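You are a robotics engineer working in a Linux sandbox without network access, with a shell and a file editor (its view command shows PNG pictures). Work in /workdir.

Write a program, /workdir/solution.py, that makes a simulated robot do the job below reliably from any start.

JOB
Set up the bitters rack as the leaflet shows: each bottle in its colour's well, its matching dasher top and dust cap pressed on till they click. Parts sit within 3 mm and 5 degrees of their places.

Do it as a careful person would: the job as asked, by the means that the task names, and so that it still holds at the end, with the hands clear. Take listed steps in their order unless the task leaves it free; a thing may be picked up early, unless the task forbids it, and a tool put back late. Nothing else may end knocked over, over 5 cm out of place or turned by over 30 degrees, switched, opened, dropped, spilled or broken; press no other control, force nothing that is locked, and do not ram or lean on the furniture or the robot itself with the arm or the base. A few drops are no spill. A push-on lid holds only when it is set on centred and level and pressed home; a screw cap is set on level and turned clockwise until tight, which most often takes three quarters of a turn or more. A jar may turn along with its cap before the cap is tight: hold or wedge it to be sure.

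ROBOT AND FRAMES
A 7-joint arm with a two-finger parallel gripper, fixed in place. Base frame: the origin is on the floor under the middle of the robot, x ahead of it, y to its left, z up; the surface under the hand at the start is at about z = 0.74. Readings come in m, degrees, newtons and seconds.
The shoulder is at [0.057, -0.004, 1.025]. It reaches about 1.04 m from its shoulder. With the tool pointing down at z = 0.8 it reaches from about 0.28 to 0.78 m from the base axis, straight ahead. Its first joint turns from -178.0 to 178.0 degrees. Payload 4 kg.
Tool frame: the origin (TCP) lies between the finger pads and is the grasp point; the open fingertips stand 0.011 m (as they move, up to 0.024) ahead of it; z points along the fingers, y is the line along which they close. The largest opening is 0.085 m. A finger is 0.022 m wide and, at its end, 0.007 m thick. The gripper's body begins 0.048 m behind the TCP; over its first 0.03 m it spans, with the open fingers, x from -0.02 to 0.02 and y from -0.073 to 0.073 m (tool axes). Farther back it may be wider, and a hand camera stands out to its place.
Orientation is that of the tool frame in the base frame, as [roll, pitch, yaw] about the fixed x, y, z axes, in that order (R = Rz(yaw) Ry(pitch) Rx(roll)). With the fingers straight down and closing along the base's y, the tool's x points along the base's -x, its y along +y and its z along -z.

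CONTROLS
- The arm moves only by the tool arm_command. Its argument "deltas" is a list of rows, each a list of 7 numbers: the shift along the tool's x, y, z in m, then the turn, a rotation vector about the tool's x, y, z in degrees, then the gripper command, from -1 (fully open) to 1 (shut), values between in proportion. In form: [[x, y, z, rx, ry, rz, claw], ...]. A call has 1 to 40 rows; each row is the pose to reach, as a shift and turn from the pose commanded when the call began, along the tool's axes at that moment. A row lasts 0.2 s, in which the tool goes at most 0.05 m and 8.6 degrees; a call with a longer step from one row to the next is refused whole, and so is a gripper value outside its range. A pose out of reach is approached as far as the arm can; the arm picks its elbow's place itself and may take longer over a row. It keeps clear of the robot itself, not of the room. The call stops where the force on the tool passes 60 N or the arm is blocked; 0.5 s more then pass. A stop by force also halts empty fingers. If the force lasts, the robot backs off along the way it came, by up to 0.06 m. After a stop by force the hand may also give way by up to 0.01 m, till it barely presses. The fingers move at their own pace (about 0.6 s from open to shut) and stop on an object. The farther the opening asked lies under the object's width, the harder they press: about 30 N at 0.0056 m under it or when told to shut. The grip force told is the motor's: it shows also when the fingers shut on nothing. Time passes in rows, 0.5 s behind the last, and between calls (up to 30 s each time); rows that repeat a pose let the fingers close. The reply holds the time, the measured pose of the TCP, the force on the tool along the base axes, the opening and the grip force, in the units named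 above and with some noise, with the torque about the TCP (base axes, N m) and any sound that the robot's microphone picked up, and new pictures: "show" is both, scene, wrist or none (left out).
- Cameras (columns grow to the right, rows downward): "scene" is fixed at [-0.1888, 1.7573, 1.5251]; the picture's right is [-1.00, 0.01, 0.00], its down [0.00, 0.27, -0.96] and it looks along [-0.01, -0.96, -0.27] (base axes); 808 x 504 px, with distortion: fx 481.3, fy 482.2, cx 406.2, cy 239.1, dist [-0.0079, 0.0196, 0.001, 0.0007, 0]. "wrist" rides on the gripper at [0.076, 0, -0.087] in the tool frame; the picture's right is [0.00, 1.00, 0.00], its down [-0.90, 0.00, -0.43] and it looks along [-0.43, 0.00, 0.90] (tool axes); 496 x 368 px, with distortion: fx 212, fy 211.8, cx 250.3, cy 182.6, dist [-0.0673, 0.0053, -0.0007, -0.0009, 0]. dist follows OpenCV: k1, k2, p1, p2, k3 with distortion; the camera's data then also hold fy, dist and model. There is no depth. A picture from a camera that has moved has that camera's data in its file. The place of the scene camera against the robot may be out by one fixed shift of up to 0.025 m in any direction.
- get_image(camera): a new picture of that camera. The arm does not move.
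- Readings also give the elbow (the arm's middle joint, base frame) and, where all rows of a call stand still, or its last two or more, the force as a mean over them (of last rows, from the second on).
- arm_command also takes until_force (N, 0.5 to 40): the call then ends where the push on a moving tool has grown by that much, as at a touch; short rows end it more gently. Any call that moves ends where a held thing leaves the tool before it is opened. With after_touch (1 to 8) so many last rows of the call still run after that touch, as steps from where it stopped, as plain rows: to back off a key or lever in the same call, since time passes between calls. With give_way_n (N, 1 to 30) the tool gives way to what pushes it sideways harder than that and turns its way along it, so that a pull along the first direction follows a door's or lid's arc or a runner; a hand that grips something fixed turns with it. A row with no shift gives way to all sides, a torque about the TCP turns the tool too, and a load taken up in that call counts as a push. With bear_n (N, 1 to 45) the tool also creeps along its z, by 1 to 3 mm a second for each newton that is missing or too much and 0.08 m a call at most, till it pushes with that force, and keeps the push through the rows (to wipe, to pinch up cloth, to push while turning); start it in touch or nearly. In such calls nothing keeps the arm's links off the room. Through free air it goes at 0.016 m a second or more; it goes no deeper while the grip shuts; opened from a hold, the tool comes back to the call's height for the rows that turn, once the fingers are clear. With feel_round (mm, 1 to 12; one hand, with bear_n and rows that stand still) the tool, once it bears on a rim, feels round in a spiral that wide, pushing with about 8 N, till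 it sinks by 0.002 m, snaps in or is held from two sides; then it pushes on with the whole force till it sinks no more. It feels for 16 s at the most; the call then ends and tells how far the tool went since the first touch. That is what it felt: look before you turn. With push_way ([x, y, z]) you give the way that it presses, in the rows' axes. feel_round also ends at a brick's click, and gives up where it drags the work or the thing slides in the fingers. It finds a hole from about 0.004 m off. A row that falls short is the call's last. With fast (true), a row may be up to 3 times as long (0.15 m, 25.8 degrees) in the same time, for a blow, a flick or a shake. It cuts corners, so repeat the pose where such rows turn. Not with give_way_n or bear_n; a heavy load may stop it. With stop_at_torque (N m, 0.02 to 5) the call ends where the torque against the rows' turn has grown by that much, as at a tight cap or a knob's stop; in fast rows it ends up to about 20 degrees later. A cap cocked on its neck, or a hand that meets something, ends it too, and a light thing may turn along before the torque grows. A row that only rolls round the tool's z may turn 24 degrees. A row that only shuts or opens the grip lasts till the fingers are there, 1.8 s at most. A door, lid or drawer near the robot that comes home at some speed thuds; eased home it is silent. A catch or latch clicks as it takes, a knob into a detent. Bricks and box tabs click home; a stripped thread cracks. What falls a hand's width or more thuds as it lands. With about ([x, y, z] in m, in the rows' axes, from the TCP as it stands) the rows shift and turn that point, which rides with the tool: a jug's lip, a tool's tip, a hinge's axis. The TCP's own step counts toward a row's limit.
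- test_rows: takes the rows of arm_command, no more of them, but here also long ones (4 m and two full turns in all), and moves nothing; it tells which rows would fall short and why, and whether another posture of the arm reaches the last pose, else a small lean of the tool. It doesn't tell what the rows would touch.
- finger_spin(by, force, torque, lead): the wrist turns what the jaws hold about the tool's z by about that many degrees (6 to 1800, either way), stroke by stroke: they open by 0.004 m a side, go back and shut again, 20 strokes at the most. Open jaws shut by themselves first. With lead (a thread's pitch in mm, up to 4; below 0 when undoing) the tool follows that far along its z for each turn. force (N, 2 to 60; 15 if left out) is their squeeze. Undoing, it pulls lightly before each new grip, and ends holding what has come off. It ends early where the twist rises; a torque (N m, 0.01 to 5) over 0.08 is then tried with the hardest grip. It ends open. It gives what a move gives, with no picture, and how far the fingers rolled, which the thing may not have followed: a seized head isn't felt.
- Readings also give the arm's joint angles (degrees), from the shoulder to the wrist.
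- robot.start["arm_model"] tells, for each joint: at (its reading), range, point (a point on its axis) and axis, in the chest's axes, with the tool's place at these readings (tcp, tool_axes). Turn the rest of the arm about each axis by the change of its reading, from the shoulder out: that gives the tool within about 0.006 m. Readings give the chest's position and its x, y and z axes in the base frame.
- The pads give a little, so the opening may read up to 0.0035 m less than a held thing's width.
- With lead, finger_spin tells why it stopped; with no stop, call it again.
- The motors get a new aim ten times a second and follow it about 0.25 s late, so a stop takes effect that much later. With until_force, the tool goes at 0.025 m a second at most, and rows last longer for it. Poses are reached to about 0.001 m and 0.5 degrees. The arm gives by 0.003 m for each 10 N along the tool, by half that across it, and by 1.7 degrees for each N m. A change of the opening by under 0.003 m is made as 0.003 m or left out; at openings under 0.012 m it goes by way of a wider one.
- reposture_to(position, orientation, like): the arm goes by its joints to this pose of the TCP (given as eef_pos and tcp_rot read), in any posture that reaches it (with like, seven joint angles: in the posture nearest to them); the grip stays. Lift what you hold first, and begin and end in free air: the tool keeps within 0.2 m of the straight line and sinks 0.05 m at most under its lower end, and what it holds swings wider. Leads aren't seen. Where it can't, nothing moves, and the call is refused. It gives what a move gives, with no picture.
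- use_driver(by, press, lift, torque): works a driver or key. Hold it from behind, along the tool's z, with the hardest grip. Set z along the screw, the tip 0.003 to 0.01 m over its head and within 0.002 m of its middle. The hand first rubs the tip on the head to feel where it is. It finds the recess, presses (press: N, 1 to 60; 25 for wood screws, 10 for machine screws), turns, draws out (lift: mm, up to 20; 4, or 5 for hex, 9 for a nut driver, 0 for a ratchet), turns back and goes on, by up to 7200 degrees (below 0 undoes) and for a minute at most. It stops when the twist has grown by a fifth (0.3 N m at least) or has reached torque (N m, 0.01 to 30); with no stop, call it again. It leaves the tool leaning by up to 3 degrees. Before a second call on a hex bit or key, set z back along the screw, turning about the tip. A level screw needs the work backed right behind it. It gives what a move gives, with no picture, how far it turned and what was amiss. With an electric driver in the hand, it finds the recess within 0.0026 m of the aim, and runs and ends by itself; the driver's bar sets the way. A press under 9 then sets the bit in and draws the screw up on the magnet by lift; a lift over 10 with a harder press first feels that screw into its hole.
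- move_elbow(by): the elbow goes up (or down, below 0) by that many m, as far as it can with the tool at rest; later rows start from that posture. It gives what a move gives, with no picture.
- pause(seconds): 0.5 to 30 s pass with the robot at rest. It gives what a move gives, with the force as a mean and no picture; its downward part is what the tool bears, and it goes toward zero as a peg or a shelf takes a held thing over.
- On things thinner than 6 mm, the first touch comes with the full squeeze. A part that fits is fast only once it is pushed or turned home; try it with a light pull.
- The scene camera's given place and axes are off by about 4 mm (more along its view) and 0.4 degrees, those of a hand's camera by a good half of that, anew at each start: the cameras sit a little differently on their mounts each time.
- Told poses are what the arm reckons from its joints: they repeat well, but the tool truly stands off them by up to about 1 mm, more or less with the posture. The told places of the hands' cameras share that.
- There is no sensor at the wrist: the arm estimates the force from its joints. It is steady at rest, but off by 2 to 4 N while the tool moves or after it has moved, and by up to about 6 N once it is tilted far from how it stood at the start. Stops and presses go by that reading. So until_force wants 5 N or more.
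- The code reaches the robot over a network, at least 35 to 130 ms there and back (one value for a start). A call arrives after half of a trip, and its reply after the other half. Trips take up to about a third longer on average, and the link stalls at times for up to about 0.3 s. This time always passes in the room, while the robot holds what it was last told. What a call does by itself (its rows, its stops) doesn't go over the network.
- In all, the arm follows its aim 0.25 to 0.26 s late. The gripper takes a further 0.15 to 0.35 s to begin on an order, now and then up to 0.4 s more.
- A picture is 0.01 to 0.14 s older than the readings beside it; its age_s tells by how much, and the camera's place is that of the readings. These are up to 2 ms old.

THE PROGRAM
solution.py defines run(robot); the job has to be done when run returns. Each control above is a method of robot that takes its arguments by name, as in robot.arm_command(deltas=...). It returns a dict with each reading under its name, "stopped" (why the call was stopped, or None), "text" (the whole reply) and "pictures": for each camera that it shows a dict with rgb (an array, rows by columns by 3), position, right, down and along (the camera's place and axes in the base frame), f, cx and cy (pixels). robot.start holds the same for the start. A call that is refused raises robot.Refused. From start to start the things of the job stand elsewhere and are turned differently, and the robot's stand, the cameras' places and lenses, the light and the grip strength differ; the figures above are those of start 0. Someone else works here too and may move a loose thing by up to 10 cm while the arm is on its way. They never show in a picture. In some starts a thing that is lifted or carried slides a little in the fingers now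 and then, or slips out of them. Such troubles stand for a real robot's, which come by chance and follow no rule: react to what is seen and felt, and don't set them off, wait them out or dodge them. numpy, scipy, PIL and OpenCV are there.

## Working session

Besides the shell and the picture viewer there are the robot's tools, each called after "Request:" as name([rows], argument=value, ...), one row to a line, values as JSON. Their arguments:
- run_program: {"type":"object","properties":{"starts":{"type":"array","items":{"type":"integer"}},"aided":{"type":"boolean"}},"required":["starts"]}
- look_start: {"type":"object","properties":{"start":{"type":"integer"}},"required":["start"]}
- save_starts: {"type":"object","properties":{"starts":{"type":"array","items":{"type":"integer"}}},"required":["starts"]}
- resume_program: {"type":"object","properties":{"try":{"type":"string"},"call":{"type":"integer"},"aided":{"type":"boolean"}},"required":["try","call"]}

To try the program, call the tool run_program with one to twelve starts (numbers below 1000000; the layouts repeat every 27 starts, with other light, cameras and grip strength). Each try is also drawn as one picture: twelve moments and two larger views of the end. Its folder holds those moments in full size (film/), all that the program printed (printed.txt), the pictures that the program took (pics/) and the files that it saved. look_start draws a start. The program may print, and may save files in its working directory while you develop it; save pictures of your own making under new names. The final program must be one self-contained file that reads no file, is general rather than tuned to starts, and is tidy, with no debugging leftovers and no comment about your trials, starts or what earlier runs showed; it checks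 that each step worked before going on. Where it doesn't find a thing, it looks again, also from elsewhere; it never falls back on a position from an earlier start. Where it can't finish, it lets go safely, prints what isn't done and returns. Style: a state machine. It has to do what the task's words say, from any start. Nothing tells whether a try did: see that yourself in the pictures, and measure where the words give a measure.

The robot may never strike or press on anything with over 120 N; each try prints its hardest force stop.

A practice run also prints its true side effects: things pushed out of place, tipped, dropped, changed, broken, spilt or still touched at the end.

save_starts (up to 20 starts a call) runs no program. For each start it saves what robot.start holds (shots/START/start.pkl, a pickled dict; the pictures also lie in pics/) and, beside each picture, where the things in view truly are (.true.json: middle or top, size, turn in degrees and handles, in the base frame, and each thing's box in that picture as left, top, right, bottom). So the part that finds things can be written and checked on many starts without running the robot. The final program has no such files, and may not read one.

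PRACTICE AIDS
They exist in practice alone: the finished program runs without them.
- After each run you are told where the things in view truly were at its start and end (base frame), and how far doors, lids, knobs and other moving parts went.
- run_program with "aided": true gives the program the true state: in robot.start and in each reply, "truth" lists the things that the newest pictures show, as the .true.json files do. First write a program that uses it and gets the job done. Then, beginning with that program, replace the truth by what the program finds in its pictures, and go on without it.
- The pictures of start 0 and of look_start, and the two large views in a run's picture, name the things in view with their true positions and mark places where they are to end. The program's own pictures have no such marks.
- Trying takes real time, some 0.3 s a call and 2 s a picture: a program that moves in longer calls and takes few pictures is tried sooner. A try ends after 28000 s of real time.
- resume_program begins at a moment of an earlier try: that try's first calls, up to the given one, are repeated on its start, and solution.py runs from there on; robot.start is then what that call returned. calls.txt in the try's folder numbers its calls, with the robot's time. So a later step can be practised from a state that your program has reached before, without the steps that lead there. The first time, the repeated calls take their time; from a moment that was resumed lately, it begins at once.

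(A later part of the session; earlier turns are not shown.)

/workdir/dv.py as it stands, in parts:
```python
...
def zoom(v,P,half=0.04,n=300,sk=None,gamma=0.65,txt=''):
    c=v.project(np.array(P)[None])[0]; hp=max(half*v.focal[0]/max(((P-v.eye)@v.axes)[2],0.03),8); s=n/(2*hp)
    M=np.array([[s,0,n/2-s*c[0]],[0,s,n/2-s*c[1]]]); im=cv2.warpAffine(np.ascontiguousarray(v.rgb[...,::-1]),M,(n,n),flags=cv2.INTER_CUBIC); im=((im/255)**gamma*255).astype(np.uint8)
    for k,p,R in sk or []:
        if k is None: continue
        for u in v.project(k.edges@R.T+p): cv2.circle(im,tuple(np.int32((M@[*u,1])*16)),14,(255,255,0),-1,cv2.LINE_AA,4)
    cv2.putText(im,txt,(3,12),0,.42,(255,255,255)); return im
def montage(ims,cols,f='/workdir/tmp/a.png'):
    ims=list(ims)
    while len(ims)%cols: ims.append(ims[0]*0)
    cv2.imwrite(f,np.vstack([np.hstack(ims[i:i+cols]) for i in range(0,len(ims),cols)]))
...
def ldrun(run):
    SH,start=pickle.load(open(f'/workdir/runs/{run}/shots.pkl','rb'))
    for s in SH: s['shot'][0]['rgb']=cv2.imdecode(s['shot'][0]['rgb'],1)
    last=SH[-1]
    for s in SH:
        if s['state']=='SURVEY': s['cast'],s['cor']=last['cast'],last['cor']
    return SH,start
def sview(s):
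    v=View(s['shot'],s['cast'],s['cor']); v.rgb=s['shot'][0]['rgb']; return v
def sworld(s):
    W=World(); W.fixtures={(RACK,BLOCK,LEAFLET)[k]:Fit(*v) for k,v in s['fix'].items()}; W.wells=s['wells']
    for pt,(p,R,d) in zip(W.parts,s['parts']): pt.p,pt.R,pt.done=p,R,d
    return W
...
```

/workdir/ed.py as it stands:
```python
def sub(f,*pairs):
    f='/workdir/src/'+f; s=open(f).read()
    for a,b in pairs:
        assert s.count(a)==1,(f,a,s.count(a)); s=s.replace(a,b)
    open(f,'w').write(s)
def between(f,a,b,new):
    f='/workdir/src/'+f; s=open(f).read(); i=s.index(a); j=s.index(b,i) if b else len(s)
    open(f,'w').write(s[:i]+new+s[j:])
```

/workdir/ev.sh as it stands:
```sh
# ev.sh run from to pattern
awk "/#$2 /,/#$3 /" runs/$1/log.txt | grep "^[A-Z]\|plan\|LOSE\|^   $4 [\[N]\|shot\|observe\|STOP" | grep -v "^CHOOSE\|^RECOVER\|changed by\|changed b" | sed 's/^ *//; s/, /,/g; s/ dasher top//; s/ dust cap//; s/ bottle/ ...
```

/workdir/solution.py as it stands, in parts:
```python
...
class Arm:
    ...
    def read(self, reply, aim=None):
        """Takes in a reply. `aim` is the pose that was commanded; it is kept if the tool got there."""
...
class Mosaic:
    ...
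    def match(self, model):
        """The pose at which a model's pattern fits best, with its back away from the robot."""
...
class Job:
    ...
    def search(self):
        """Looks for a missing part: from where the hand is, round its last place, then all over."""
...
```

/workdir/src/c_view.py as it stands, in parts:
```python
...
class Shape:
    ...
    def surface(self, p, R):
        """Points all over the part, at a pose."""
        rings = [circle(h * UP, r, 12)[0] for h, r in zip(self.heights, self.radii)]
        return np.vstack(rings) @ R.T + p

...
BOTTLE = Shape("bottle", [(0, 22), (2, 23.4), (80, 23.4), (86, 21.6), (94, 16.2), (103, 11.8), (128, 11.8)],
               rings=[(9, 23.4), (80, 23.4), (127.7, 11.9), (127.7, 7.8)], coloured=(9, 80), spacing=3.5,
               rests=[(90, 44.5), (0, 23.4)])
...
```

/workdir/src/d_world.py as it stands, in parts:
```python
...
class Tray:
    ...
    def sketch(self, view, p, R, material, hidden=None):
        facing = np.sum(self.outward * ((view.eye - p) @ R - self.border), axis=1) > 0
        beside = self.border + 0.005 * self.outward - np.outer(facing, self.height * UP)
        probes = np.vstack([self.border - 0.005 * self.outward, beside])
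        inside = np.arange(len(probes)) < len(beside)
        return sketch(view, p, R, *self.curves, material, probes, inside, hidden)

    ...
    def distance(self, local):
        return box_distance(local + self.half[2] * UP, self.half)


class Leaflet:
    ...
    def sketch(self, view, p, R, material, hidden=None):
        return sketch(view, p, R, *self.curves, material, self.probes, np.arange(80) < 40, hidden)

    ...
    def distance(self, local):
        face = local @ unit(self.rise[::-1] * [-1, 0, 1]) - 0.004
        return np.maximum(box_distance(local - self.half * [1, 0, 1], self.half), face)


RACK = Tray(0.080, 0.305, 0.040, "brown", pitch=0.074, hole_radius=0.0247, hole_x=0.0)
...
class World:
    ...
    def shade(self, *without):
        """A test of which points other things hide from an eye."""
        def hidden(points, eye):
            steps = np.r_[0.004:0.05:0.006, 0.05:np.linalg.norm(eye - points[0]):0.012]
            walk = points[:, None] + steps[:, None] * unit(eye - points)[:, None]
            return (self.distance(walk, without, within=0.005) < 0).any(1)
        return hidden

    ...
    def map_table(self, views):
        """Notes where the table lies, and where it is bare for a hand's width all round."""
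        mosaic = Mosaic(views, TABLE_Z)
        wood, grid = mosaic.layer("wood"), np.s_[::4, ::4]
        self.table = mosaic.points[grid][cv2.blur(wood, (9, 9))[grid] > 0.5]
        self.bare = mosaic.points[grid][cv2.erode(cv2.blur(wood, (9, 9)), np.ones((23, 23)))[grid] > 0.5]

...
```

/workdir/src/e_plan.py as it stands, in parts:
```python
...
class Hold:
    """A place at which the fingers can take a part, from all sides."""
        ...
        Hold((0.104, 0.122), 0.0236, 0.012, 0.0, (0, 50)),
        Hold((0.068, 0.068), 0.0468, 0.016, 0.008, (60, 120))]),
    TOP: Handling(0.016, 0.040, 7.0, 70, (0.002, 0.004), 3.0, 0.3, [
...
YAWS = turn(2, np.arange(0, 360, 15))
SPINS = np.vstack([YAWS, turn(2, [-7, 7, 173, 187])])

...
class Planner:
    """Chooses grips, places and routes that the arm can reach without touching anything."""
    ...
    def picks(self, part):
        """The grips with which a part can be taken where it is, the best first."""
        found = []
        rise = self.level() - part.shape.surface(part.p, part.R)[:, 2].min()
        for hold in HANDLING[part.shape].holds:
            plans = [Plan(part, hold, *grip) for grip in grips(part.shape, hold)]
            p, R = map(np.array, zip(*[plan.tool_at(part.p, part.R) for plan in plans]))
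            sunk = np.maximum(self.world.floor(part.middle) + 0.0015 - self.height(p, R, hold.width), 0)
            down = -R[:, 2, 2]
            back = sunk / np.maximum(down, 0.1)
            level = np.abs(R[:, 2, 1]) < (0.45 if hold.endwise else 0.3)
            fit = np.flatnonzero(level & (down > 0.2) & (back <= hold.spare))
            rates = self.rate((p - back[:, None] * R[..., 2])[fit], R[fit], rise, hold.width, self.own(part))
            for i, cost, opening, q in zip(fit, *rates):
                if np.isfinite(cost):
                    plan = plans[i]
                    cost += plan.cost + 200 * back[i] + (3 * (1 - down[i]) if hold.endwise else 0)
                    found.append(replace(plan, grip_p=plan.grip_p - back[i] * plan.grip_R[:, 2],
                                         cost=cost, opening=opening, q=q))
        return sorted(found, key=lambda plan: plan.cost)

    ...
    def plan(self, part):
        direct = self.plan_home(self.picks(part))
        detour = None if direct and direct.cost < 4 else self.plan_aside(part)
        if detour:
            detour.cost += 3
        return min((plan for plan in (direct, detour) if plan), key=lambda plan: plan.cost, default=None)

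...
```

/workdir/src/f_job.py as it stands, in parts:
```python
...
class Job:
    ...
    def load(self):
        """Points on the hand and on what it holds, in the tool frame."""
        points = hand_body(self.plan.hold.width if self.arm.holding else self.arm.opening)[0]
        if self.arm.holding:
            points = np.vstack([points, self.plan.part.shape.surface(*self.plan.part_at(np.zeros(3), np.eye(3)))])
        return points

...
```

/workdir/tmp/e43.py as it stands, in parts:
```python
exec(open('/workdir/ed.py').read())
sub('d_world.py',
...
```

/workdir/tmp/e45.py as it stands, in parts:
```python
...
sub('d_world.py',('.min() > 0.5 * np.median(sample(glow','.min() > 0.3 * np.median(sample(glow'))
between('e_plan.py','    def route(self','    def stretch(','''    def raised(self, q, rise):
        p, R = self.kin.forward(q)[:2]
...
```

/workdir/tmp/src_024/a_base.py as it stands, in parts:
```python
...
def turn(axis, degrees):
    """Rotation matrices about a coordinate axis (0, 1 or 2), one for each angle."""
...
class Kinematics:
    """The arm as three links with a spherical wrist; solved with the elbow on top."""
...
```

Request:
run_program(starts=[1,3,5,7,11,19,22,25], aided=true)

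```text
start 1: the program ran to its end; ended at 974 s after 452 calls; force stops 0; side effects: none; picture: runs/025_start1/film.png
truly, at the start (base frame, m): bitters bottle middle [0.527, 0.008, 0.804], turned -28.0 degrees; bitters bottle middle [0.701, 0.055, 0.804], turned -19.0 degrees; bitters bottle middle [0.812, 0.276, 0.804], turned 21.0 degrees; bitters bottle middle [0.539, 0.24, 0.804], turned 127.0 degrees; dasher top middle [0.435, -0.028, 0.756], turned 137.0 degrees; dust cap middle [0.572, -0.263, 0.777], turned -86.0 degrees; dasher top middle [0.437, -0.296, 0.753], turned -140.0 degrees; dust cap middle [0.575, -0.311, 0.777], turned -86.0 degrees; dasher top middle [0.513, -0.439, 0.753], turned -4.0 degrees; dust cap middle [0.578, -0.359, 0.777], turned -86.0 degrees; dasher top middle [0.54, -0.134, 0.753], turned -96.0 degrees; dust cap middle [0.569, -0.215, 0.777], turned -86.0 degrees; drying block middle [0.604, -0.285, 0.756], turned -86.0 degrees; leaflet middle [0.829, -0.331, 0.873], turned -77.0 degrees
truly, at the end (base frame, m): bitters bottle middle [0.629, 0.12, 0.814], turned -21.0 degrees; bitters bottle middle [0.63, 0.048, 0.814], turned -19.0 degrees; bitters bottle middle [0.63, -0.028, 0.814], turned -39.0 degrees; bitters bottle middle [0.63, -0.1, 0.814], turned 121.0 degrees; dasher top middle [0.629, 0.12, 0.888], turned 133.0 degrees; dust cap middle [0.629, 0.12, 0.905], turned -87.0 degrees; dasher top middle [0.829, 0.348, 0.756], turned -163.0 degrees; dust cap middle [0.575, -0.311, 0.777], turned -86.0 degrees; dasher top middle [0.63, -0.028, 0.888], turned -148.0 degrees; dust cap middle [0.63, -0.028, 0.905], turned -72.0 degrees; dasher top middle [0.63, -0.1, 0.888], turned -118.0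 degrees; dust cap middle [0.63, -0.1, 0.905], turned -83.0 degrees
Not done: green dasher top, green dust cap
cpu 283 DROP@56; DROP@119; APPROACH>CHOOSE@152; APPROACH>VERIFY@190; APPROACH>CHOOSE@197; DROP@209; APPROACH>PRESS@220; DROP@242; DROP@258; APPROACH>CHOOSE@267; APPROACH>CHOOSE@298; aside greenT; lose greenT in APPROACH; APPROACH>CHOOSE@330; aside greenT; lose greenT in APPROACH; APPROACH>CHOOSE@336; aside greenT; lose greenT in APPROACH; APPROACH>CHOOSE@342; aside greenT; lose greenT in APPROACH; APPROACH>CHOOSE@348; aside greenT; lose greenT in APPROACH; APPROACH>CHOOSE@354; aside greenT; lose greenT in APPROACH; APPROACH>CHOOSE@360; aside greenT; lose greenT in APPROACH; APPROACH>CHOOSE@366; DROP@4

start 3: the program ran to its end; ended at 1028 s after 532 calls; force stops 0; side effects: bitters yellow dasher on the floor; bitters purple dasher on the floor; picture: runs/025_start3/film.png
truly, at the start (base frame, m): bitters bottle middle [0.631, 0.419, 0.804], turned -17.0 degrees; bitters bottle middle [0.583, 0.115, 0.804], turned -45.0 degrees; bitters bottle middle [0.472, 0.132, 0.804], turned 13.0 degrees; bitters bottle middle [0.818, 0.125, 0.804], turned -14.0 degrees; dasher top middle [0.43, -0.136, 0.756], turned -52.0 degrees; dasher top middle [0.609, -0.161, 0.753], turned 24.0 degrees; dust cap middle [0.606, -0.271, 0.777], turned -86.0 degrees
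truly, at the end (base frame, m): bitters bottle middle [0.68, 0.071, 0.814], turned -60.0 degrees; bitters bottle middle [0.68, -0.002, 0.814], turned -45.0 degrees; bitters bottle middle [0.68, -0.077, 0.814], turned 19.0 degrees; bitters bottle middle [0.68, -0.151, 0.814], turned -50.0 degrees; dasher top middle [0.68, 0.071, 0.888], turned 135.0 degrees; dust cap middle [0.68, 0.071, 0.905], turned -87.0 degrees; dasher top middle [0.68, -0.002, 0.888], turned -111.0 degrees; dust cap middle [0.68, -0.002, 0.905], turned -64.0 degrees; dust cap middle [0.615, -0.414, 0.777], turned -86.0 degrees; dust cap middle [0.606, -0.27, 0.777], turned -86.0 degrees; drying block middle [0.641, -0.34, 0.756], turned -86.0 degrees
Not done: purple dasher top, purple dust cap, yellow dasher top, yellow dust cap
cpu 249 aside greenT; DROP@75; DROP@90; DROP@109; APPROACH>VERIFY@126; DROP@220; DROP@284; lose yellowT in CHOOSE; CHOOSE>CHOOSE@362; lose yellowT in CHOOSE; CHOOSE>CHOOSE@413; lose yellowT in CHOOSE; CHOOSE>CHOOSE@414; DROP@473

start 5: the program ran to its end; ended at 873 s after 423 calls; force stops 0; side effects: bitters green was dropped, not set down; bitters orange was dropped, not set down; bitters purple was dropped, not set down; picture: runs/025_start5/film.png
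truly, at the start (base frame, m): bitters bottle middle [0.859, 0.202, 0.804], turned 48.0 degrees; bitters bottle middle [0.68, 0.409, 0.804], turned 48.0 degrees; bitters bottle middle [0.536, 0.09, 0.804], turned -55.0 degrees; bitters bottle middle [0.549, 0.168, 0.804], turned 85.0 degrees; dasher top middle [0.743, -0.181, 0.756], turned 168.0 degrees; dust cap middle [0.59, -0.276, 0.777], turned -90.0 degrees; dasher top middle [0.508, -0.152, 0.753], turned 95.0 degrees; dust cap middle [0.59, -0.324, 0.777], turned -90.0 degrees; dasher top middle [0.495, -0.23, 0.753], turned -126.0 degrees; dust cap middle [0.59, -0.228, 0.777], turned -90.0 degrees
truly, at the end (base frame, m): bitters bottle middle [0.681, 0.121, 0.814], turned 168.0 degrees; bitters bottle middle [0.68, 0.047, 0.814], turned -110.0 degrees; bitters bottle middle [0.68, -0.027, 0.814], turned -54.0 degrees; bitters bottle middle [0.68, -0.101, 0.814], turned 90.0 degrees; dasher top middle [0.681, 0.121, 0.888], turned 123.0 degrees; dust cap middle [0.681, 0.121, 0.905], turned -90.0 degrees; dasher top middle [0.68, 0.047, 0.888], turned -172.0 degrees; dust cap middle [0.68, 0.047, 0.905], turned -84.0 degrees; dasher top middle [0.68, -0.027, 0.888], turned -148.0 degrees; dust cap middle [0.68, -0.027, 0.905], turned -90.0 degrees; dasher top middle [0.68, -0.101, 0.888], turned -86.0 degrees; dust cap middle [0.68, -0.101, 0.905], turned -90.0 degrees; drying block middle [0.62, -0.3, 0.756], turned -90.0 degrees; leaflet middle [0.893, -0.282, 0.873], turned -91.0 degrees
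The rack is set up.
cpu 222 DROP@37; DROP@77; refused@94; APPROACH>VERIFY@118; DROP@131; DROP@171; DROP@188; DROP@234; APPROACH>PRESS@246; APPROACH>CHOOSE@260; refused@295; refused@297; DROP@396; APPROACH>PRESS@406

start 7: the program ran to its end; ended at 1398 s after 670 calls; force stops 0; side effects: none; picture: runs/025_start7/film.png
truly, at the start (base frame, m): bitters bottle middle [0.581, 0.084, 0.804], turned -101.0 degrees; bitters bottle middle [0.583, 0.195, 0.804], turned -167.0 degrees; bitters bottle middle [0.401, -0.152, 0.804], turned -18.0 degrees; bitters bottle middle [0.379, -0.057, 0.804], turned 163.0 degrees; dasher top middle [0.745, -0.077, 0.756], turned -95.0 degrees; dust cap middle [0.576, -0.463, 0.777], turned -101.0 degrees; dasher top middle [0.509, -0.333, 0.753], turned 20.0 degrees; dust cap middle [0.567, -0.51, 0.777], turned -101.0 degrees; dasher top middle [0.652, -0.351, 0.753], turned 44.0 degrees; dust cap middle [0.558, -0.557, 0.777], turned -101.0 degrees; dasher top middle [0.346, -0.539, 0.753], turned -171.0 degrees; dust cap middle [0.585, -0.415, 0.777], turned -101.0 degrees
truly, at the end (base frame, m): bitters bottle middle [0.629, -0.029, 0.814], turned -117.0 degrees; bitters bottle middle [0.624, -0.109, 0.822], turned 135.0 degrees; bitters bottle middle [0.629, -0.177, 0.814], turned 27.0 degrees; bitters bottle middle [0.63, -0.252, 0.814], turned 80.0 degrees; dasher top middle [0.629, -0.029, 0.888], turned -116.0 degrees; dust cap middle [0.629, -0.029, 0.905], turned -110.0 degrees; dasher top middle [0.422, -0.037, 0.756], turned 44.0 degrees; dust cap middle [0.567, -0.51, 0.777], turned -101.0 degrees; dasher top middle [0.629, -0.177, 0.888], turned 40.0 degrees; dust cap middle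 [0.629, -0.177, 0.905], turned -80.0 degrees; dasher top middle [0.63, -0.252, 0.888], turned -111.0 degrees; dust cap middle [0.63, -0.252, 0.905], turned -109.0 degrees
Not done: green bottle, green dasher top, green dust cap
cpu 356 DROP@54; DROP@138; APPROACH>CHOOSE@153; APPROACH>VERIFY@157; APPROACH>VERIFY@164; lose purpleT in APPROACH; APPROACH>CHOOSE@173; DROP@188; lose greenB in ALIGN; ALIGN>SET_DOWN@210; APPROACH>CHOOSE@274; APPROACH>CHOOSE@338; APPROACH>VERIFY@342; APPROACH>PRESS@352; DROP@372; DROP@440; refused@476; refused@478; lose greenB in ALIGN; ALIGN>SET_DOWN@484; DROP@584; DROP@600; ALIGN>CARRY@619; ALIGN>CARRY@648

start 11: the program ran to its end; ended at 863 s after 413 calls; force stops 0; side effects: none; picture: runs/025_start11/film.png
truly, at the start (base frame, m): bitters bottle middle [0.825, 0.226, 0.804], turned -153.0 degrees; bitters bottle middle [0.566, 0.099, 0.804], turned 99.0 degrees; bitters bottle middle [0.637, 0.342, 0.804], turned -1.0 degrees; bitters bottle middle [0.387, 0.316, 0.804], turned 8.0 degrees; dasher top middle [0.575, -0.397, 0.756], turned -136.0 degrees; dust cap middle [0.575, -0.191, 0.777], turned -106.0 degrees; dasher top middle [0.455, -0.02, 0.753], turned -36.0 degrees; dust cap middle [0.562, -0.237, 0.777], turned -106.0 degrees; dasher top middle [0.54, -0.03, 0.753], turned -131.0 degrees; dust cap middle [0.549, -0.283, 0.777], turned -106.0 degrees; dasher top middle [0.465, -0.313, 0.753], turned 52.0 degrees; dust cap middle [0.588, -0.144, 0.777], turned -106.0 degrees; drying block middle [0.598, -0.222, 0.756], turned -106.0 degrees
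truly, at the end (base frame, m): bitters bottle middle [0.63, 0.172, 0.814], turned 178.0 degrees; bitters bottle middle [0.631, 0.097, 0.814], turned 100.0 degrees; bitters bottle middle [0.63, 0.023, 0.814], turned -1.0 degrees; bitters bottle middle [0.631, -0.051, 0.814], turned -82.0 degrees; dasher top middle [0.63, 0.172, 0.888], turned 160.0 degrees; dust cap middle [0.63, 0.172, 0.905], turned -105.0 degrees; dasher top middle [0.631, 0.097, 0.888], turned 104.0 degrees; dust cap middle [0.631, 0.097, 0.905], turned -52.0 degrees; dasher top middle [0.63, 0.023, 0.888], turned -3.0 degrees; dust cap middle [0.63, 0.023, 0.905], turned -105.0 degrees; dasher top middle [0.631, -0.051, 0.888], turned 28.0 degrees; dust cap middle [0.631, -0.051, 0.905], turned -106.0 degrees; drying block middle [0.597, -0.222, 0.756], turned -106.0 degrees
The rack is set up.
cpu 226 DROP@118; DROP@135; lose greenT in SEARCH; APPROACH>PRESS@166; refused@184; refused@186; refused@186; aside yellowT; DROP@246; refused@261; refused@263; DROP@317; DROP@332; APPROACH>PRESS@366

start 19: the program ran to its end; ended at 964 s after 438 calls; force stops 0; side effects: bitters orange was dropped, not set down; bitters green was dropped, not set down; bitters yellow was dropped, not set down; picture: runs/025_start19/film.png
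truly, at the start (base frame, m): bitters bottle middle [0.675, 0.438, 0.804], turned 101.0 degrees; bitters bottle middle [0.399, 0.058, 0.804], turned -156.0 degrees; bitters bottle middle [0.569, 0.45, 0.804], turned -65.0 degrees; bitters bottle middle [0.767, 0.19, 0.804], turned -109.0 degrees; dust cap middle [0.424, -0.089, 0.777], turned -110.0 degrees; dasher top middle [0.692, 0.145, 0.753], turned -128.0 degrees; dust cap middle [0.408, -0.134, 0.777], turned -110.0 degrees; dasher top middle [0.716, -0.252, 0.753], turned 40.0 degrees; dust cap middle [0.391, -0.179, 0.777], turned -110.0 degrees; dasher top middle [0.505, -0.18, 0.753], turned 23.0 degrees; dust cap middle [0.441, -0.044, 0.777], turned -110.0 degrees; drying block middle [0.444, -0.122, 0.756], turned -110.0 degrees; leaflet middle [0.869, -0.225, 0.873], turned -91.0 degrees
truly, at the end (base frame, m): bitters bottle middle [0.63, 0.172, 0.814], turned 79.0 degrees; bitters bottle middle [0.63, 0.098, 0.814], turned 162.0 degrees; bitters bottle middle [0.548, -0.024, 0.763], turned 14.0 degrees; bitters bottle middle [0.63, -0.05, 0.814], turned -94.0 degrees; dasher top middle [0.63, 0.172, 0.888], turned -132.0 degrees; dust cap middle [0.63, 0.172, 0.905], turned -104.0 degrees; dasher top middle [0.63, 0.098, 0.888], turned -98.0 degrees; dust cap middle [0.63, 0.098, 0.905], turned -106.0 degrees; dasher top middle [0.716, -0.252, 0.753], turned 40.0 degrees; dust cap middle [0.391, -0.179, 0.777], turned -110.0 degrees; dasher top middle [0.63, -0.05, 0.888], turned 19.0 degrees; dust cap middle [0.63, -0.05, 0.905], turned -106.0 degrees; drying block middle [0.443, -0.122, 0.756], turned -110.0 degrees
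Not done: yellow bottle, yellow dasher top, yellow dust cap
cpu 263 aside greenT; DROP@58; DROP@74; lose orangeT in SEARCH; DROP@134; lose yellowB in CHOOSE; CHOOSE>CHOOSE@164; lose yellowB in CHOOSE; CHOOSE>CHOOSE@167; lose yellowB in CHOOSE; CHOOSE>CHOOSE@168; DROP@179; APPROACH>CHOOSE@194; DROP@204; aside purpleT; DROP@247; aside orangeT; lose orangeT in APPROACH; APPROACH>CHOOSE@292; aside orangeT; lose orangeT in APPROACH; APPROACH>CHOOSE@298; aside orangeT; refused@310; DROP@361; DROP@377; APPROACH>PRESS@411; APPROACH>PRESS@423

start 22: the program ran to its end; ended at 981 s after 440 calls; force stops 0; side effects: none; picture: runs/025_start22/film.png
truly, at the start (base frame, m): bitters bottle middle [0.508, -0.015, 0.804], turned 1.0 degrees; bitters bottle middle [0.886, 0.05, 0.804], turned -110.0 degrees; bitters bottle middle [0.59, 0.18, 0.804], turned -93.0 degrees; bitters bottle middle [0.389, 0.116, 0.804], turned 157.0 degrees; dasher top middle [0.573, -0.218, 0.756], turned -160.0 degrees; dust cap middle [0.62, -0.403, 0.777], turned -72.0 degrees; dasher top middle [0.421, -0.273, 0.753], turned -136.0 degrees; dasher top middle [0.516, -0.315, 0.753], turned 125.0 degrees; dust cap middle [0.605, -0.358, 0.777], turned -72.0 degrees
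truly, at the end (base frame, m): bitters bottle middle [0.681, 0.02, 0.814], turned 0.0 degrees; bitters bottle middle [0.68, -0.054, 0.814], turned -88.0 degrees; bitters bottle middle [0.68, -0.128, 0.814], turned -152.0 degrees; bitters bottle middle [0.68, -0.201, 0.814], turned 157.0 degrees; dasher top middle [0.681, 0.02, 0.888], turned 139.0 degrees; dust cap middle [0.681, 0.02, 0.905], turned -72.0 degrees; dasher top middle [0.68, -0.054, 0.888], turned -169.0 degrees; dasher top middle [0.68, -0.128, 0.888], turned -4.0 degrees; dust cap middle [0.68, -0.128, 0.905], turned -59.0 degrees; dasher top middle [0.68, -0.201, 0.888], turned -160.0 degrees; dust cap middle [0.68, -0.201, 0.905], turned -76.0 degrees
Not done: green dust cap
cpu 231 DROP@109; APPROACH>VERIFY@140; DROP@209; DROP@227; APPROACH>PRESS@237; ALIGN>CARRY@261; DROP@290; DROP@304; DROP@324; APPROACH>PRESS@335; APPROACH>CHOOSE@372; APPROACH>CHOOSE@403; APPROACH>CHOOSE@409; APPROACH>CHOOSE@415; APPROACH>CHOOSE@421; APPROACH>CHOOSE@427; APPROACH>CHOOSE@433

start 25: the program ran to its end; ended at 671 s after 348 calls; force stops 0; side effects: bitters orange dasher on the floor; picture: runs/025_start25/film.png
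truly, at the start (base frame, m): bitters bottle middle [0.661, 0.269, 0.804], turned 171.0 degrees; bitters bottle middle [0.439, 0.099, 0.804], turned -120.0 degrees; bitters bottle middle [0.733, 0.449, 0.804], turned -171.0 degrees; bitters bottle middle [0.584, 0.069, 0.804], turned -86.0 degrees; dasher top middle [0.778, -0.091, 0.755], turned -149.0 degrees; dust cap middle [0.584, -0.317, 0.777], turned -89.0 degrees; dasher top middle [0.554, -0.175, 0.753], turned 151.0 degrees; dust cap middle [0.585, -0.365, 0.777], turned -89.0 degrees; dasher top middle [0.704, -0.452, 0.753], turned 83.0 degrees; dust cap middle [0.585, -0.413, 0.777], turned -89.0 degrees; dasher top middle [0.707, -0.217, 0.753], turned 52.0 degrees; dust cap middle [0.584, -0.269, 0.777], turned -89.0 degrees; drying block middle [0.615, -0.34, 0.756], turned -89.0 degrees
truly, at the end (base frame, m): bitters bottle middle [0.68, 0.071, 0.814], turned 171.0 degrees; bitters bottle middle [0.68, -0.002, 0.814], turned -119.0 degrees; bitters bottle middle [1.043, -0.038, 0.763], turned -4.0 degrees; bitters bottle middle [0.68, -0.151, 0.814], turned -84.0 degrees; dust cap middle [0.584, -0.317, 0.777], turned -89.0 degrees; dasher top middle [0.68, -0.002, 0.888], turned -167.0 degrees; dust cap middle [0.68, -0.002, 0.905], turned -69.0 degrees; dasher top middle [0.704, -0.452, 0.753], turned 83.0 degrees; dust cap middle [0.585, -0.413, 0.777], turned -89.0 degrees; dasher top middle [0.68, -0.151, 0.888], turned -106.0 degrees; dust cap middle [0.68, -0.151, 0.905], turned -99.0 degrees; drying block middle [0.615, -0.34, 0.756], turned -89.0 degrees
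Not done: yellow bottle, yellow dasher top, yellow dust cap, orange dasher top, orange dust cap
cpu 174 aside purpleT; DROP@37; DROP@112; lose orangeT in SEARCH; lose yellowB in CHOOSE; CHOOSE>CHOOSE@166; lose yellowB in CHOOSE; CHOOSE>CHOOSE@173; lose yellowB in CHOOSE; CHOOSE>CHOOSE@174; DROP@213; APPROACH>PRESS@231; DROP@323; APPROACH>PRESS@334
```

```bash
cd /workdir; for a in "1 298 342" "22 372 421"; do set -- $a; sh ev.sh 025_start$1 $2 $3 "green d[a-z]* [a-z]*" 1500; done; sh ev.sh 025_start7 138 212 "green bottle" 1800
```

```text
shot 75|obs True d[0.1,2.9,-1.3] a23.3 err[-0.3,0.3,0.0] tilt 90.0/90|plan purple cost 1.2 beta 90 w 0.026 open 0.050 |APPROACH purple|shot 76|obs True d[-0.2,-1.1,0.0] a4.0 err[-0.8,-0.7,0.0] tilt 90.0/90|shot 77|obs True d[0.7,0.5,0.0] a3.8 err[0.2,-0.2,0.0] tilt 90.0/90|GRASP purple|CARRY purple|ALIGN purple|shot 78|INSERT purple|RELEASE purple|PRESS purple|VERIFY purple|shot 79|plan green cost 7.0 beta -90 w 0.012 open 0.036 spot [0.44,0.28,0.754]|APPROACH green|shot 80|obs False d[0.0,0.0,0.0] a0.0 err[199.2,374.4,-132.1] tilt 66.0/0|LOSE green [0.829,0.35,0.754]|SEARCH |shot 81|green [0.83,0.352,0.754] [-0.26,-0.88,0.41]|green [0.577,-0.312,0.762] [0.0,0.0,1.0]|plan green cost 6.9 beta -90 w 0.012 open 0.036 spot [0.44,0.28,0.754]|APPROACH green|shot 82|obs False d[0.0,0.0,0.0] a0.0 err[200.1,376.7,-132.1] tilt 66.0/0|LOSE green [0.83,0.352,0.754]|SEARCH |shot 83|green [0.83,0.352,0.754] [-0.28,-0.87,0.41]|green [0.577,-0.312,0.762] [0.0,0.0,1.0]|plan green cost 7.4 beta -90 w 0.012 open 0.036 spot [0.44,0.28,0.754]|APPROACH green|

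shot 79|obs True d[8.3,1.3,8.0] a90.0 err[1.0,0.1,0.0] tilt 90.0/90|plan orange cost 0.6 beta 0 w 0.016 open 0.040 |APPROACH orange|shot 80|obs True d[-0.2,0.4,0.0] a0.0 err[0.3,-0.3,0.0] tilt 0.0/0|shot 81|obs True d[-0.9,-0.3,0.0] a0.0 err[-0.6,-0.6,0.0] tilt 0.0/0|GRASP orange|CARRY orange|ALIGN orange|shot 82|INSERT orange|RELEASE orange|PRESS orange|VERIFY orange|shot 83|plan green cost 4.7 beta 80 w 0.016 open 0.040 |APPROACH green|shot 84|obs True d[-3.2,-1.2,0.0] a0.5 err[-2.2,-1.0,0.0] tilt 90.0/90|shot 85|obs True d[-31.2,-2.8,0.0] a178.5 err[-3.5,-0.9,0.0] tilt 90.0/90|plan green cost 4.2 beta 90 w 0.016 open 0.040 |APPROACH green|shot 86|obs True d[4.7,0.7,0.0] a1.4 err[1.1,0.2,0.0] tilt 90.0/90|shot 87|obs True d[29.5,3.4,0.0] a179.7 err[0.9,0.2,0.0] tilt 90.0/90|plan green cost 4.7 beta 90 w 0.016 open 0.040 |APPROACH green|shot 88|obs True d[-2.6,-2.1,0.0] a2.5 err[-1.8,-1.2,0.0] tilt 90.0/90|shot 89|obs True d[-30.4,-3.0,0.0] a175.7 err[-2.4,-0.9,0.0] tilt 90.0/90|plan green cost 4.2 beta 90 w 0.016 open 0.040 |APPROACH green|shot 90|obs True d[3.9,2.2,0.0] a4.3 err[1.6,0.2,0.0] tilt 90.0/90|

LOSE purple [0.63,-0.253,1.063]|SEARCH |shot 44|shot 45|shot 46|green [0.626,-0.102,0.78] [0.0,0.0,1.0]|plan green cost 0.0 beta 0 w 0.0236 open 0.048 |APPROACH green|shot 47|obs True d[3.9,-2.6,-30.0] a0.0 err[7.4,5.8,-11.0] tilt 0.0/11|plan purple cost 0.0 beta 0 w 0.0236 open 0.048 |APPROACH purple|shot 48|obs True d[-0.3,0.8,0.0] a0.0 err[-0.1,1.3,0.0] tilt 0.0/0|shot 49|obs True d[0.5,-0.1,0.0] a0.0 err[0.4,1.2,0.0] tilt 0.0/0|VERIFY purple|shot 50|plan green cost 0.0 beta 0 w 0.0236 open 0.048 |APPROACH green|shot 51|obs True d[1.1,-1.4,0.0] a0.0 err[8.4,4.3,-11.0] tilt 0.0/11|shot 52|obs True d[1.9,0.0,0.0] a0.0 err[10.3,4.3,-11.0] tilt 0.0/11|VERIFY green|shot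 53|plan purple cost 0.7 beta 70 w 0.026 open 0.050 |APPROACH purple|shot 54|obs True d[0.0,1.9,0.0] a3.0 err[-0.4,1.0,0.0] tilt 90.0/90|shot 55|obs False d[0.0,0.0,0.0] a0.0 err[37.6,42.0,0.0] tilt 90.0/90|LOSE purple [0.342,-0.539,0.753]|SEARCH |shot 56|green [0.634,-0.105,0.75] [0.0,0.0,1.0]|plan orange cost 0.7 beta 70 w 0.026 open 0.050 |APPROACH orange|shot 57|obs True d[-0.8,0.6,0.0] a0.6 err[-0.4,0.8,-0.1] tilt 66.0/66|shot 58|obs True d[-0.0,-1.0,0.0] a0.5 err[-0.5,-0.2,-0.1] tilt 66.0/66|GRASP orange|CARRY orange|LOSE orange [0.62,-0.04,0.952]|SEARCH |shot 59|green [0.634,-0.105,0.75] [0.0,0.0,1.0]|plan green cost 0.8 beta 70 w 0.026 open 0.050 |APPROACH green|shot 60|obs True d[-1.4,0.3,0.0] a0.3 err[-0.7,-0.1,0.0] tilt 90.0/90|shot 61|obs True d[0.3,0.1,0.0] a1.7 err[-0.4,0.2,0.0] tilt 90.0/90|GRASP green|CARRY green|ALIGN green|shot 62|LOSE green [0.634,-0.105,0.75]|SET_DOWN green|
```

```bash
cd /workdir; cat > t38.py <<'E'
from dv import *
ims=[]
for run,ii,P,h in (('025_start1',(80,81,82,83),[0.829,0.348,0.756],0.06),('025_start22',(85,87,89,91),None,0.03),('025_start7',(47,51,52,53),[0.624,-0.109,0.822],0.1)):
    SH,start=ldrun(run)
    for i in ii:
        s=SH[i]; W=sworld(s); v=sview(s); pt=W.parts[s['plan'][0]]
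        k=pt.p is not None and pt.shape.sketch(v,pt.p,pt.R,pt.colour,W.shade(pt))
        ims.append(zoom(v,P or pt.middle,h,250,[(k,pt.p,pt.R)] if k and i%4<2 else None,txt=str(i)))
montage(ims,4)
E
python3 t38.py
```

```text
(no output)
```

View /workdir/tmp/a.png

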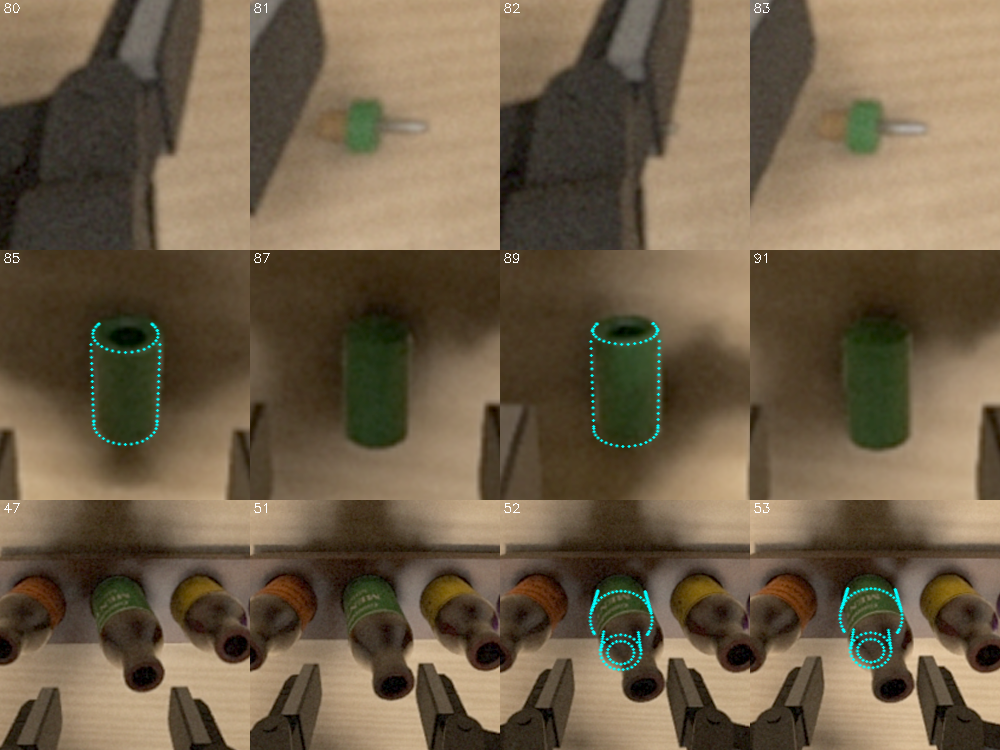

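```bash
cd /workdir; cat > t40.py <<'E'
import glob,re
for f in sorted(glob.glob('runs/*/log.txt')):
    if 'DROP' in open(f.replace('log.txt','solution.py')).read(): continue
    L=open(f).read().split('\n'); g=None; st=''; last=None
    for i,l in enumerate(L):
        if re.match('[A-Z_]+ ',l):
            prev=st; st=l
            if l.startswith('CARRY') and prev.startswith('GRASP'): g=last
            if l.startswith('RECOVER') and not prev.startswith('GRASP'):
                p=[float(x) for x in re.search(r'p\[(.*?)\]',last).group(1).split(',')]; q=[float(x) for x in re.search(r'p\[(.*?)\]',g).group(1).split(',')]
                name=l[8:].strip(); nxt=next((x for x in L[i:] if x.startswith('   '+name+' [')),'')
                print(f[5:-8],prev[:5],name,'up %.2f'%(p[2]-q[2]),'away %.2f'%((p[0]-q[0])**2+(p[1]-q[1])**2)**.5,'from',[round(x,2) for x in q[:2]],'->',nxt[len(name)+4:].replace(', ',','))
        if l.startswith('    #'): last=l
E
python3 t40.py
```

```text
012_start15 CARRY yellow bottle up 0.16 away 0.04 from [0.71, -0.18] -> [0.716,-0.177,0.74] [0.0,0.0,1.0]
012_start33 SET_D orange dasher top up -0.00 away 0.12 from [0.61, -0.04] -> [0.488,0.036,0.753] [0.41,0.91,0.0]
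012_start33 CARRY orange bottle up 0.09 away 0.00 from [0.43, 0.09] -> [0.429,0.094,0.74] [0.0,0.0,1.0]
013_start0 SET_D orange dust cap up 0.01 away 0.61 from [0.58, -0.31] -> [0.469,0.252,0.748] [-0.7,0.72,0.0]
013_start15 CARRY orange bottle up 0.04 away 0.00 from [0.67, -0.28] -> [0.671,-0.277,0.74] [0.0,0.0,1.0]
017_start0 CARRY green dasher top up 0.21 away 0.02 from [0.48, -0.27] -> [0.544,-0.152,0.753] [0.75,0.66,0.0]
017_start17 CARRY green bottle up 0.11 away 0.01 from [0.59, 0.49] -> [0.608,0.478,0.763] [0.84,-0.54,0.0]
017_start3 CARRY yellow dasher top up 0.20 away 0.06 from [0.44, -0.36] -> [0.489,-0.376,0.754] [0.53,0.74,0.41]
017_start7 CARRY orange bottle up 0.08 away 0.00 from [0.58, 0.08] -> [0.581,0.085,0.74] [0.0,0.0,1.0]
018_start17 CARRY green dasher top up 0.23 away 0.08 from [0.45, 0.27] -> [0.583,0.236,0.754] [-0.91,0.12,0.41]
018_start22 CARRY purple bottle up 0.09 away 0.00 from [0.39, 0.12] -> [0.393,0.116,0.74] [0.0,0.0,1.0]
020_start35 CARRY orange dasher top up 0.15 away 0.00 from [0.55, -0.01] -> [0.54,-0.043,0.753] [-0.49,-0.87,0.0]
020_start35 CARRY purple dasher top up 0.22 away 0.09 from [0.63, -0.35] -> [0.543,-0.428,0.753] [-0.8,-0.6,0.0]
022_start43 CARRY green bottle up 0.10 away 0.00 from [0.43, 0.35] -> [0.43,0.349,0.74] [0.0,0.0,1.0]
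022_start44 CARRY green bottle up 0.04 away 0.00 from [0.59, 0.49] -> [0.596,0.494,0.74] [0.0,0.0,1.0]
022_start44 CARRY yellow dust cap up 0.18 away 0.18 from [0.66, -0.34] -> [0.694,-0.161,0.748] [0.24,0.97,0.0]
```

```bash
cd /workdir; cat > t41.py <<'E'
from dv import *
import e_dummy if False else None
E
cat > t41.py <<'E'
import sys
from dv import *
s,start,bare,table=pickle.load(open('tmp/w247.pkl','rb')); W=sworld(s); W.bare,W.table=bare,table; P=Planner(Kinematics(start),W)
for pt in W.parts:
    if pt.shape is not BOTTLE: pt.p=None
rack=W.fixtures[RACK]; pt=W.parts[3]; rng=np.random.default_rng(1); cases=[]
while len(cases)<40:
    pt.R=turn(2,rng.uniform(0,360))@turn(1,90); pt.p=np.r_[rack.p[:2]+rng.uniform(-1,1,2)*[0.16,0.2],0.7634]-0.045*pt.axis
    d=RACK.distance((BOTTLE.surface(pt.p,pt.R)-rack.p)@rack.R).min()
    if 0<d<0.02: cases.append((pt.p,pt.R))
pickle.dump(cases,open('tmp/lyb.pkl','wb'))
out=''
for pt.p,pt.R in cases:
    k=P.picks(pt); out+='-' if not k else 'F' if any(x.hold.final for x in k) else 'a'
print(out,out.count('-'))
E
python3 t41.py; cp src/e_plan.py tmp/e_plan.bak
python3 - <<'E'
exec(open('/workdir/ed.py').read())
sub('e_plan.py',('''        Hold((0.068, 0.068), 0.0468, 0.016, 0.008, (60, 120))]),''','''        Hold((0.068, 0.068), 0.0468, 0.016, 0.008, (60, 120)),
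        Hold((0.045, 0.045), 0.0468, 0.012, 0.006, (50, 130), 3.0, final=False),
        Hold((0.020, 0.020), 0.0468, 0.012, 0.006, (50, 130), 4.0, final=False)]),'''))
E
python3 t41.py
sed -i 's/(0.45 if hold.endwise else 0.3)/(0.45 if hold.endwise or hold.width > 0.04 else 0.3)/; s/\[-7, 7, 173, 187\]/[-7, 7, 173, 187, -23, 23, 157, 203]/' src/e_plan.py; python3 t41.py
python3 - <<'E'
exec(open('/workdir/ed.py').read())
sub('e_plan.py',('''(50, 130), 4.0, final=False)]),''','''(50, 130), 4.0, final=False),
        Hold((0.113, 0.113), 0.0236, 0.010, 0.005, (60, 130), 5.0, final=False)]),'''))
E
python3 t41.py
```

```text
F-FFFFFFFFFFFF-FFFFFFFFFFFF-FFFFFFF-F-FF 5
FaFFFFFFFFFFFFaFFFFFFFFFFFFaFFFFFFFaFaFF 0
FaFFFFFFFFFFFFaFFFFFFFFFFFFaFFFFFFFaFaFF 0Traceback (most recent call last):
  File "/workdir/t41.py", line 14, in <module>
    k=P.picks(pt); out+='-' if not k else 'F' if any(x.hold.final for x in k) else 'a'
  File "<string>", line 1165, in picks
ValueError: not enough values to unpack (expected 2, got 0)
```

```bash
cd /workdir; cp tmp/e_plan.bak src/e_plan.py; python3 - <<'E'
exec(open('/workdir/ed.py').read())
sub('e_plan.py',('''        Hold((0.068, 0.068), 0.0468, 0.016, 0.008, (60, 120))]),''','''        Hold((0.068, 0.068), 0.0468, 0.016, 0.008, (60, 120)),
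        Hold((0.045, 0.045), 0.0468, 0.012, 0.006, (50, 130), 3.0, final=False),
        Hold((0.018, 0.018), 0.0468, 0.012, 0.006, (50, 130), 4.0, final=False)]),'''))
E
cat > t42.py <<'E'
from dv import *
def show(W,P,pt):
    k=P.picks(pt); pl=P.plan(pt); print(len(k),pl and (round(pl.cost,1),pl.hold.heights,pl.opening,pl.spot,(pt.R@pl.grip_R)[2].round(2)),RACK.distance((BOTTLE.surface(pt.p,pt.R)-W.fixtures[RACK].p)@W.fixtures[RACK].R).min())
s,start,bare,table=pickle.load(open('tmp/w247.pkl','rb')); W=sworld(s); W.bare,W.table=bare,table; P=Planner(Kinematics(start),W); show(W,P,W.parts[3])
SH,start=ldrun('025_start19'); s=next(s for s in SH[::-1] if s['parts'][3][0] is not None and s['parts'][3][1][2,2]<0.5); W=sworld(s); W.map_table([sview(x) for x in SH if x['state']=='SURVEY']); P=Planner(Kinematics(start),W); show(W,P,W.parts[3])
E
python3 t42.py; cp src/e_plan.py tmp/e_plan.bak; sed -i 's/(0.45 if hold.endwise else 0.3)/(0.45 if hold.endwise or hold.width > 0.04 else 0.3)/; s/\[-7, 7, 173, 187\]/[-7, 7, 173, 187, -23, 23, 157, 203]/' src/e_plan.py; python3 t42.py; cp tmp/e_plan.bak src/e_plan.py
```

```text
0 None -0.0005473400554412491
97 (np.float64(9.9), (0.018, 0.018), np.float64(0.0608), array([0.48  , 0.2   , 0.7634]), array([-0.33, -0.26, -0.91])) 0.016429875659910748
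2 (np.float64(16.6), (0.018, 0.018), np.float64(0.0518), array([ 0.48  , -0.2   ,  0.7634]), array([-0.31, -0.39, -0.86])) -0.0005473400554412491
103 (np.float64(9.9), (0.018, 0.018), np.float64(0.0608), array([0.48  , 0.2   , 0.7634]), array([-0.33, -0.26, -0.91])) 0.016429875659910748
```

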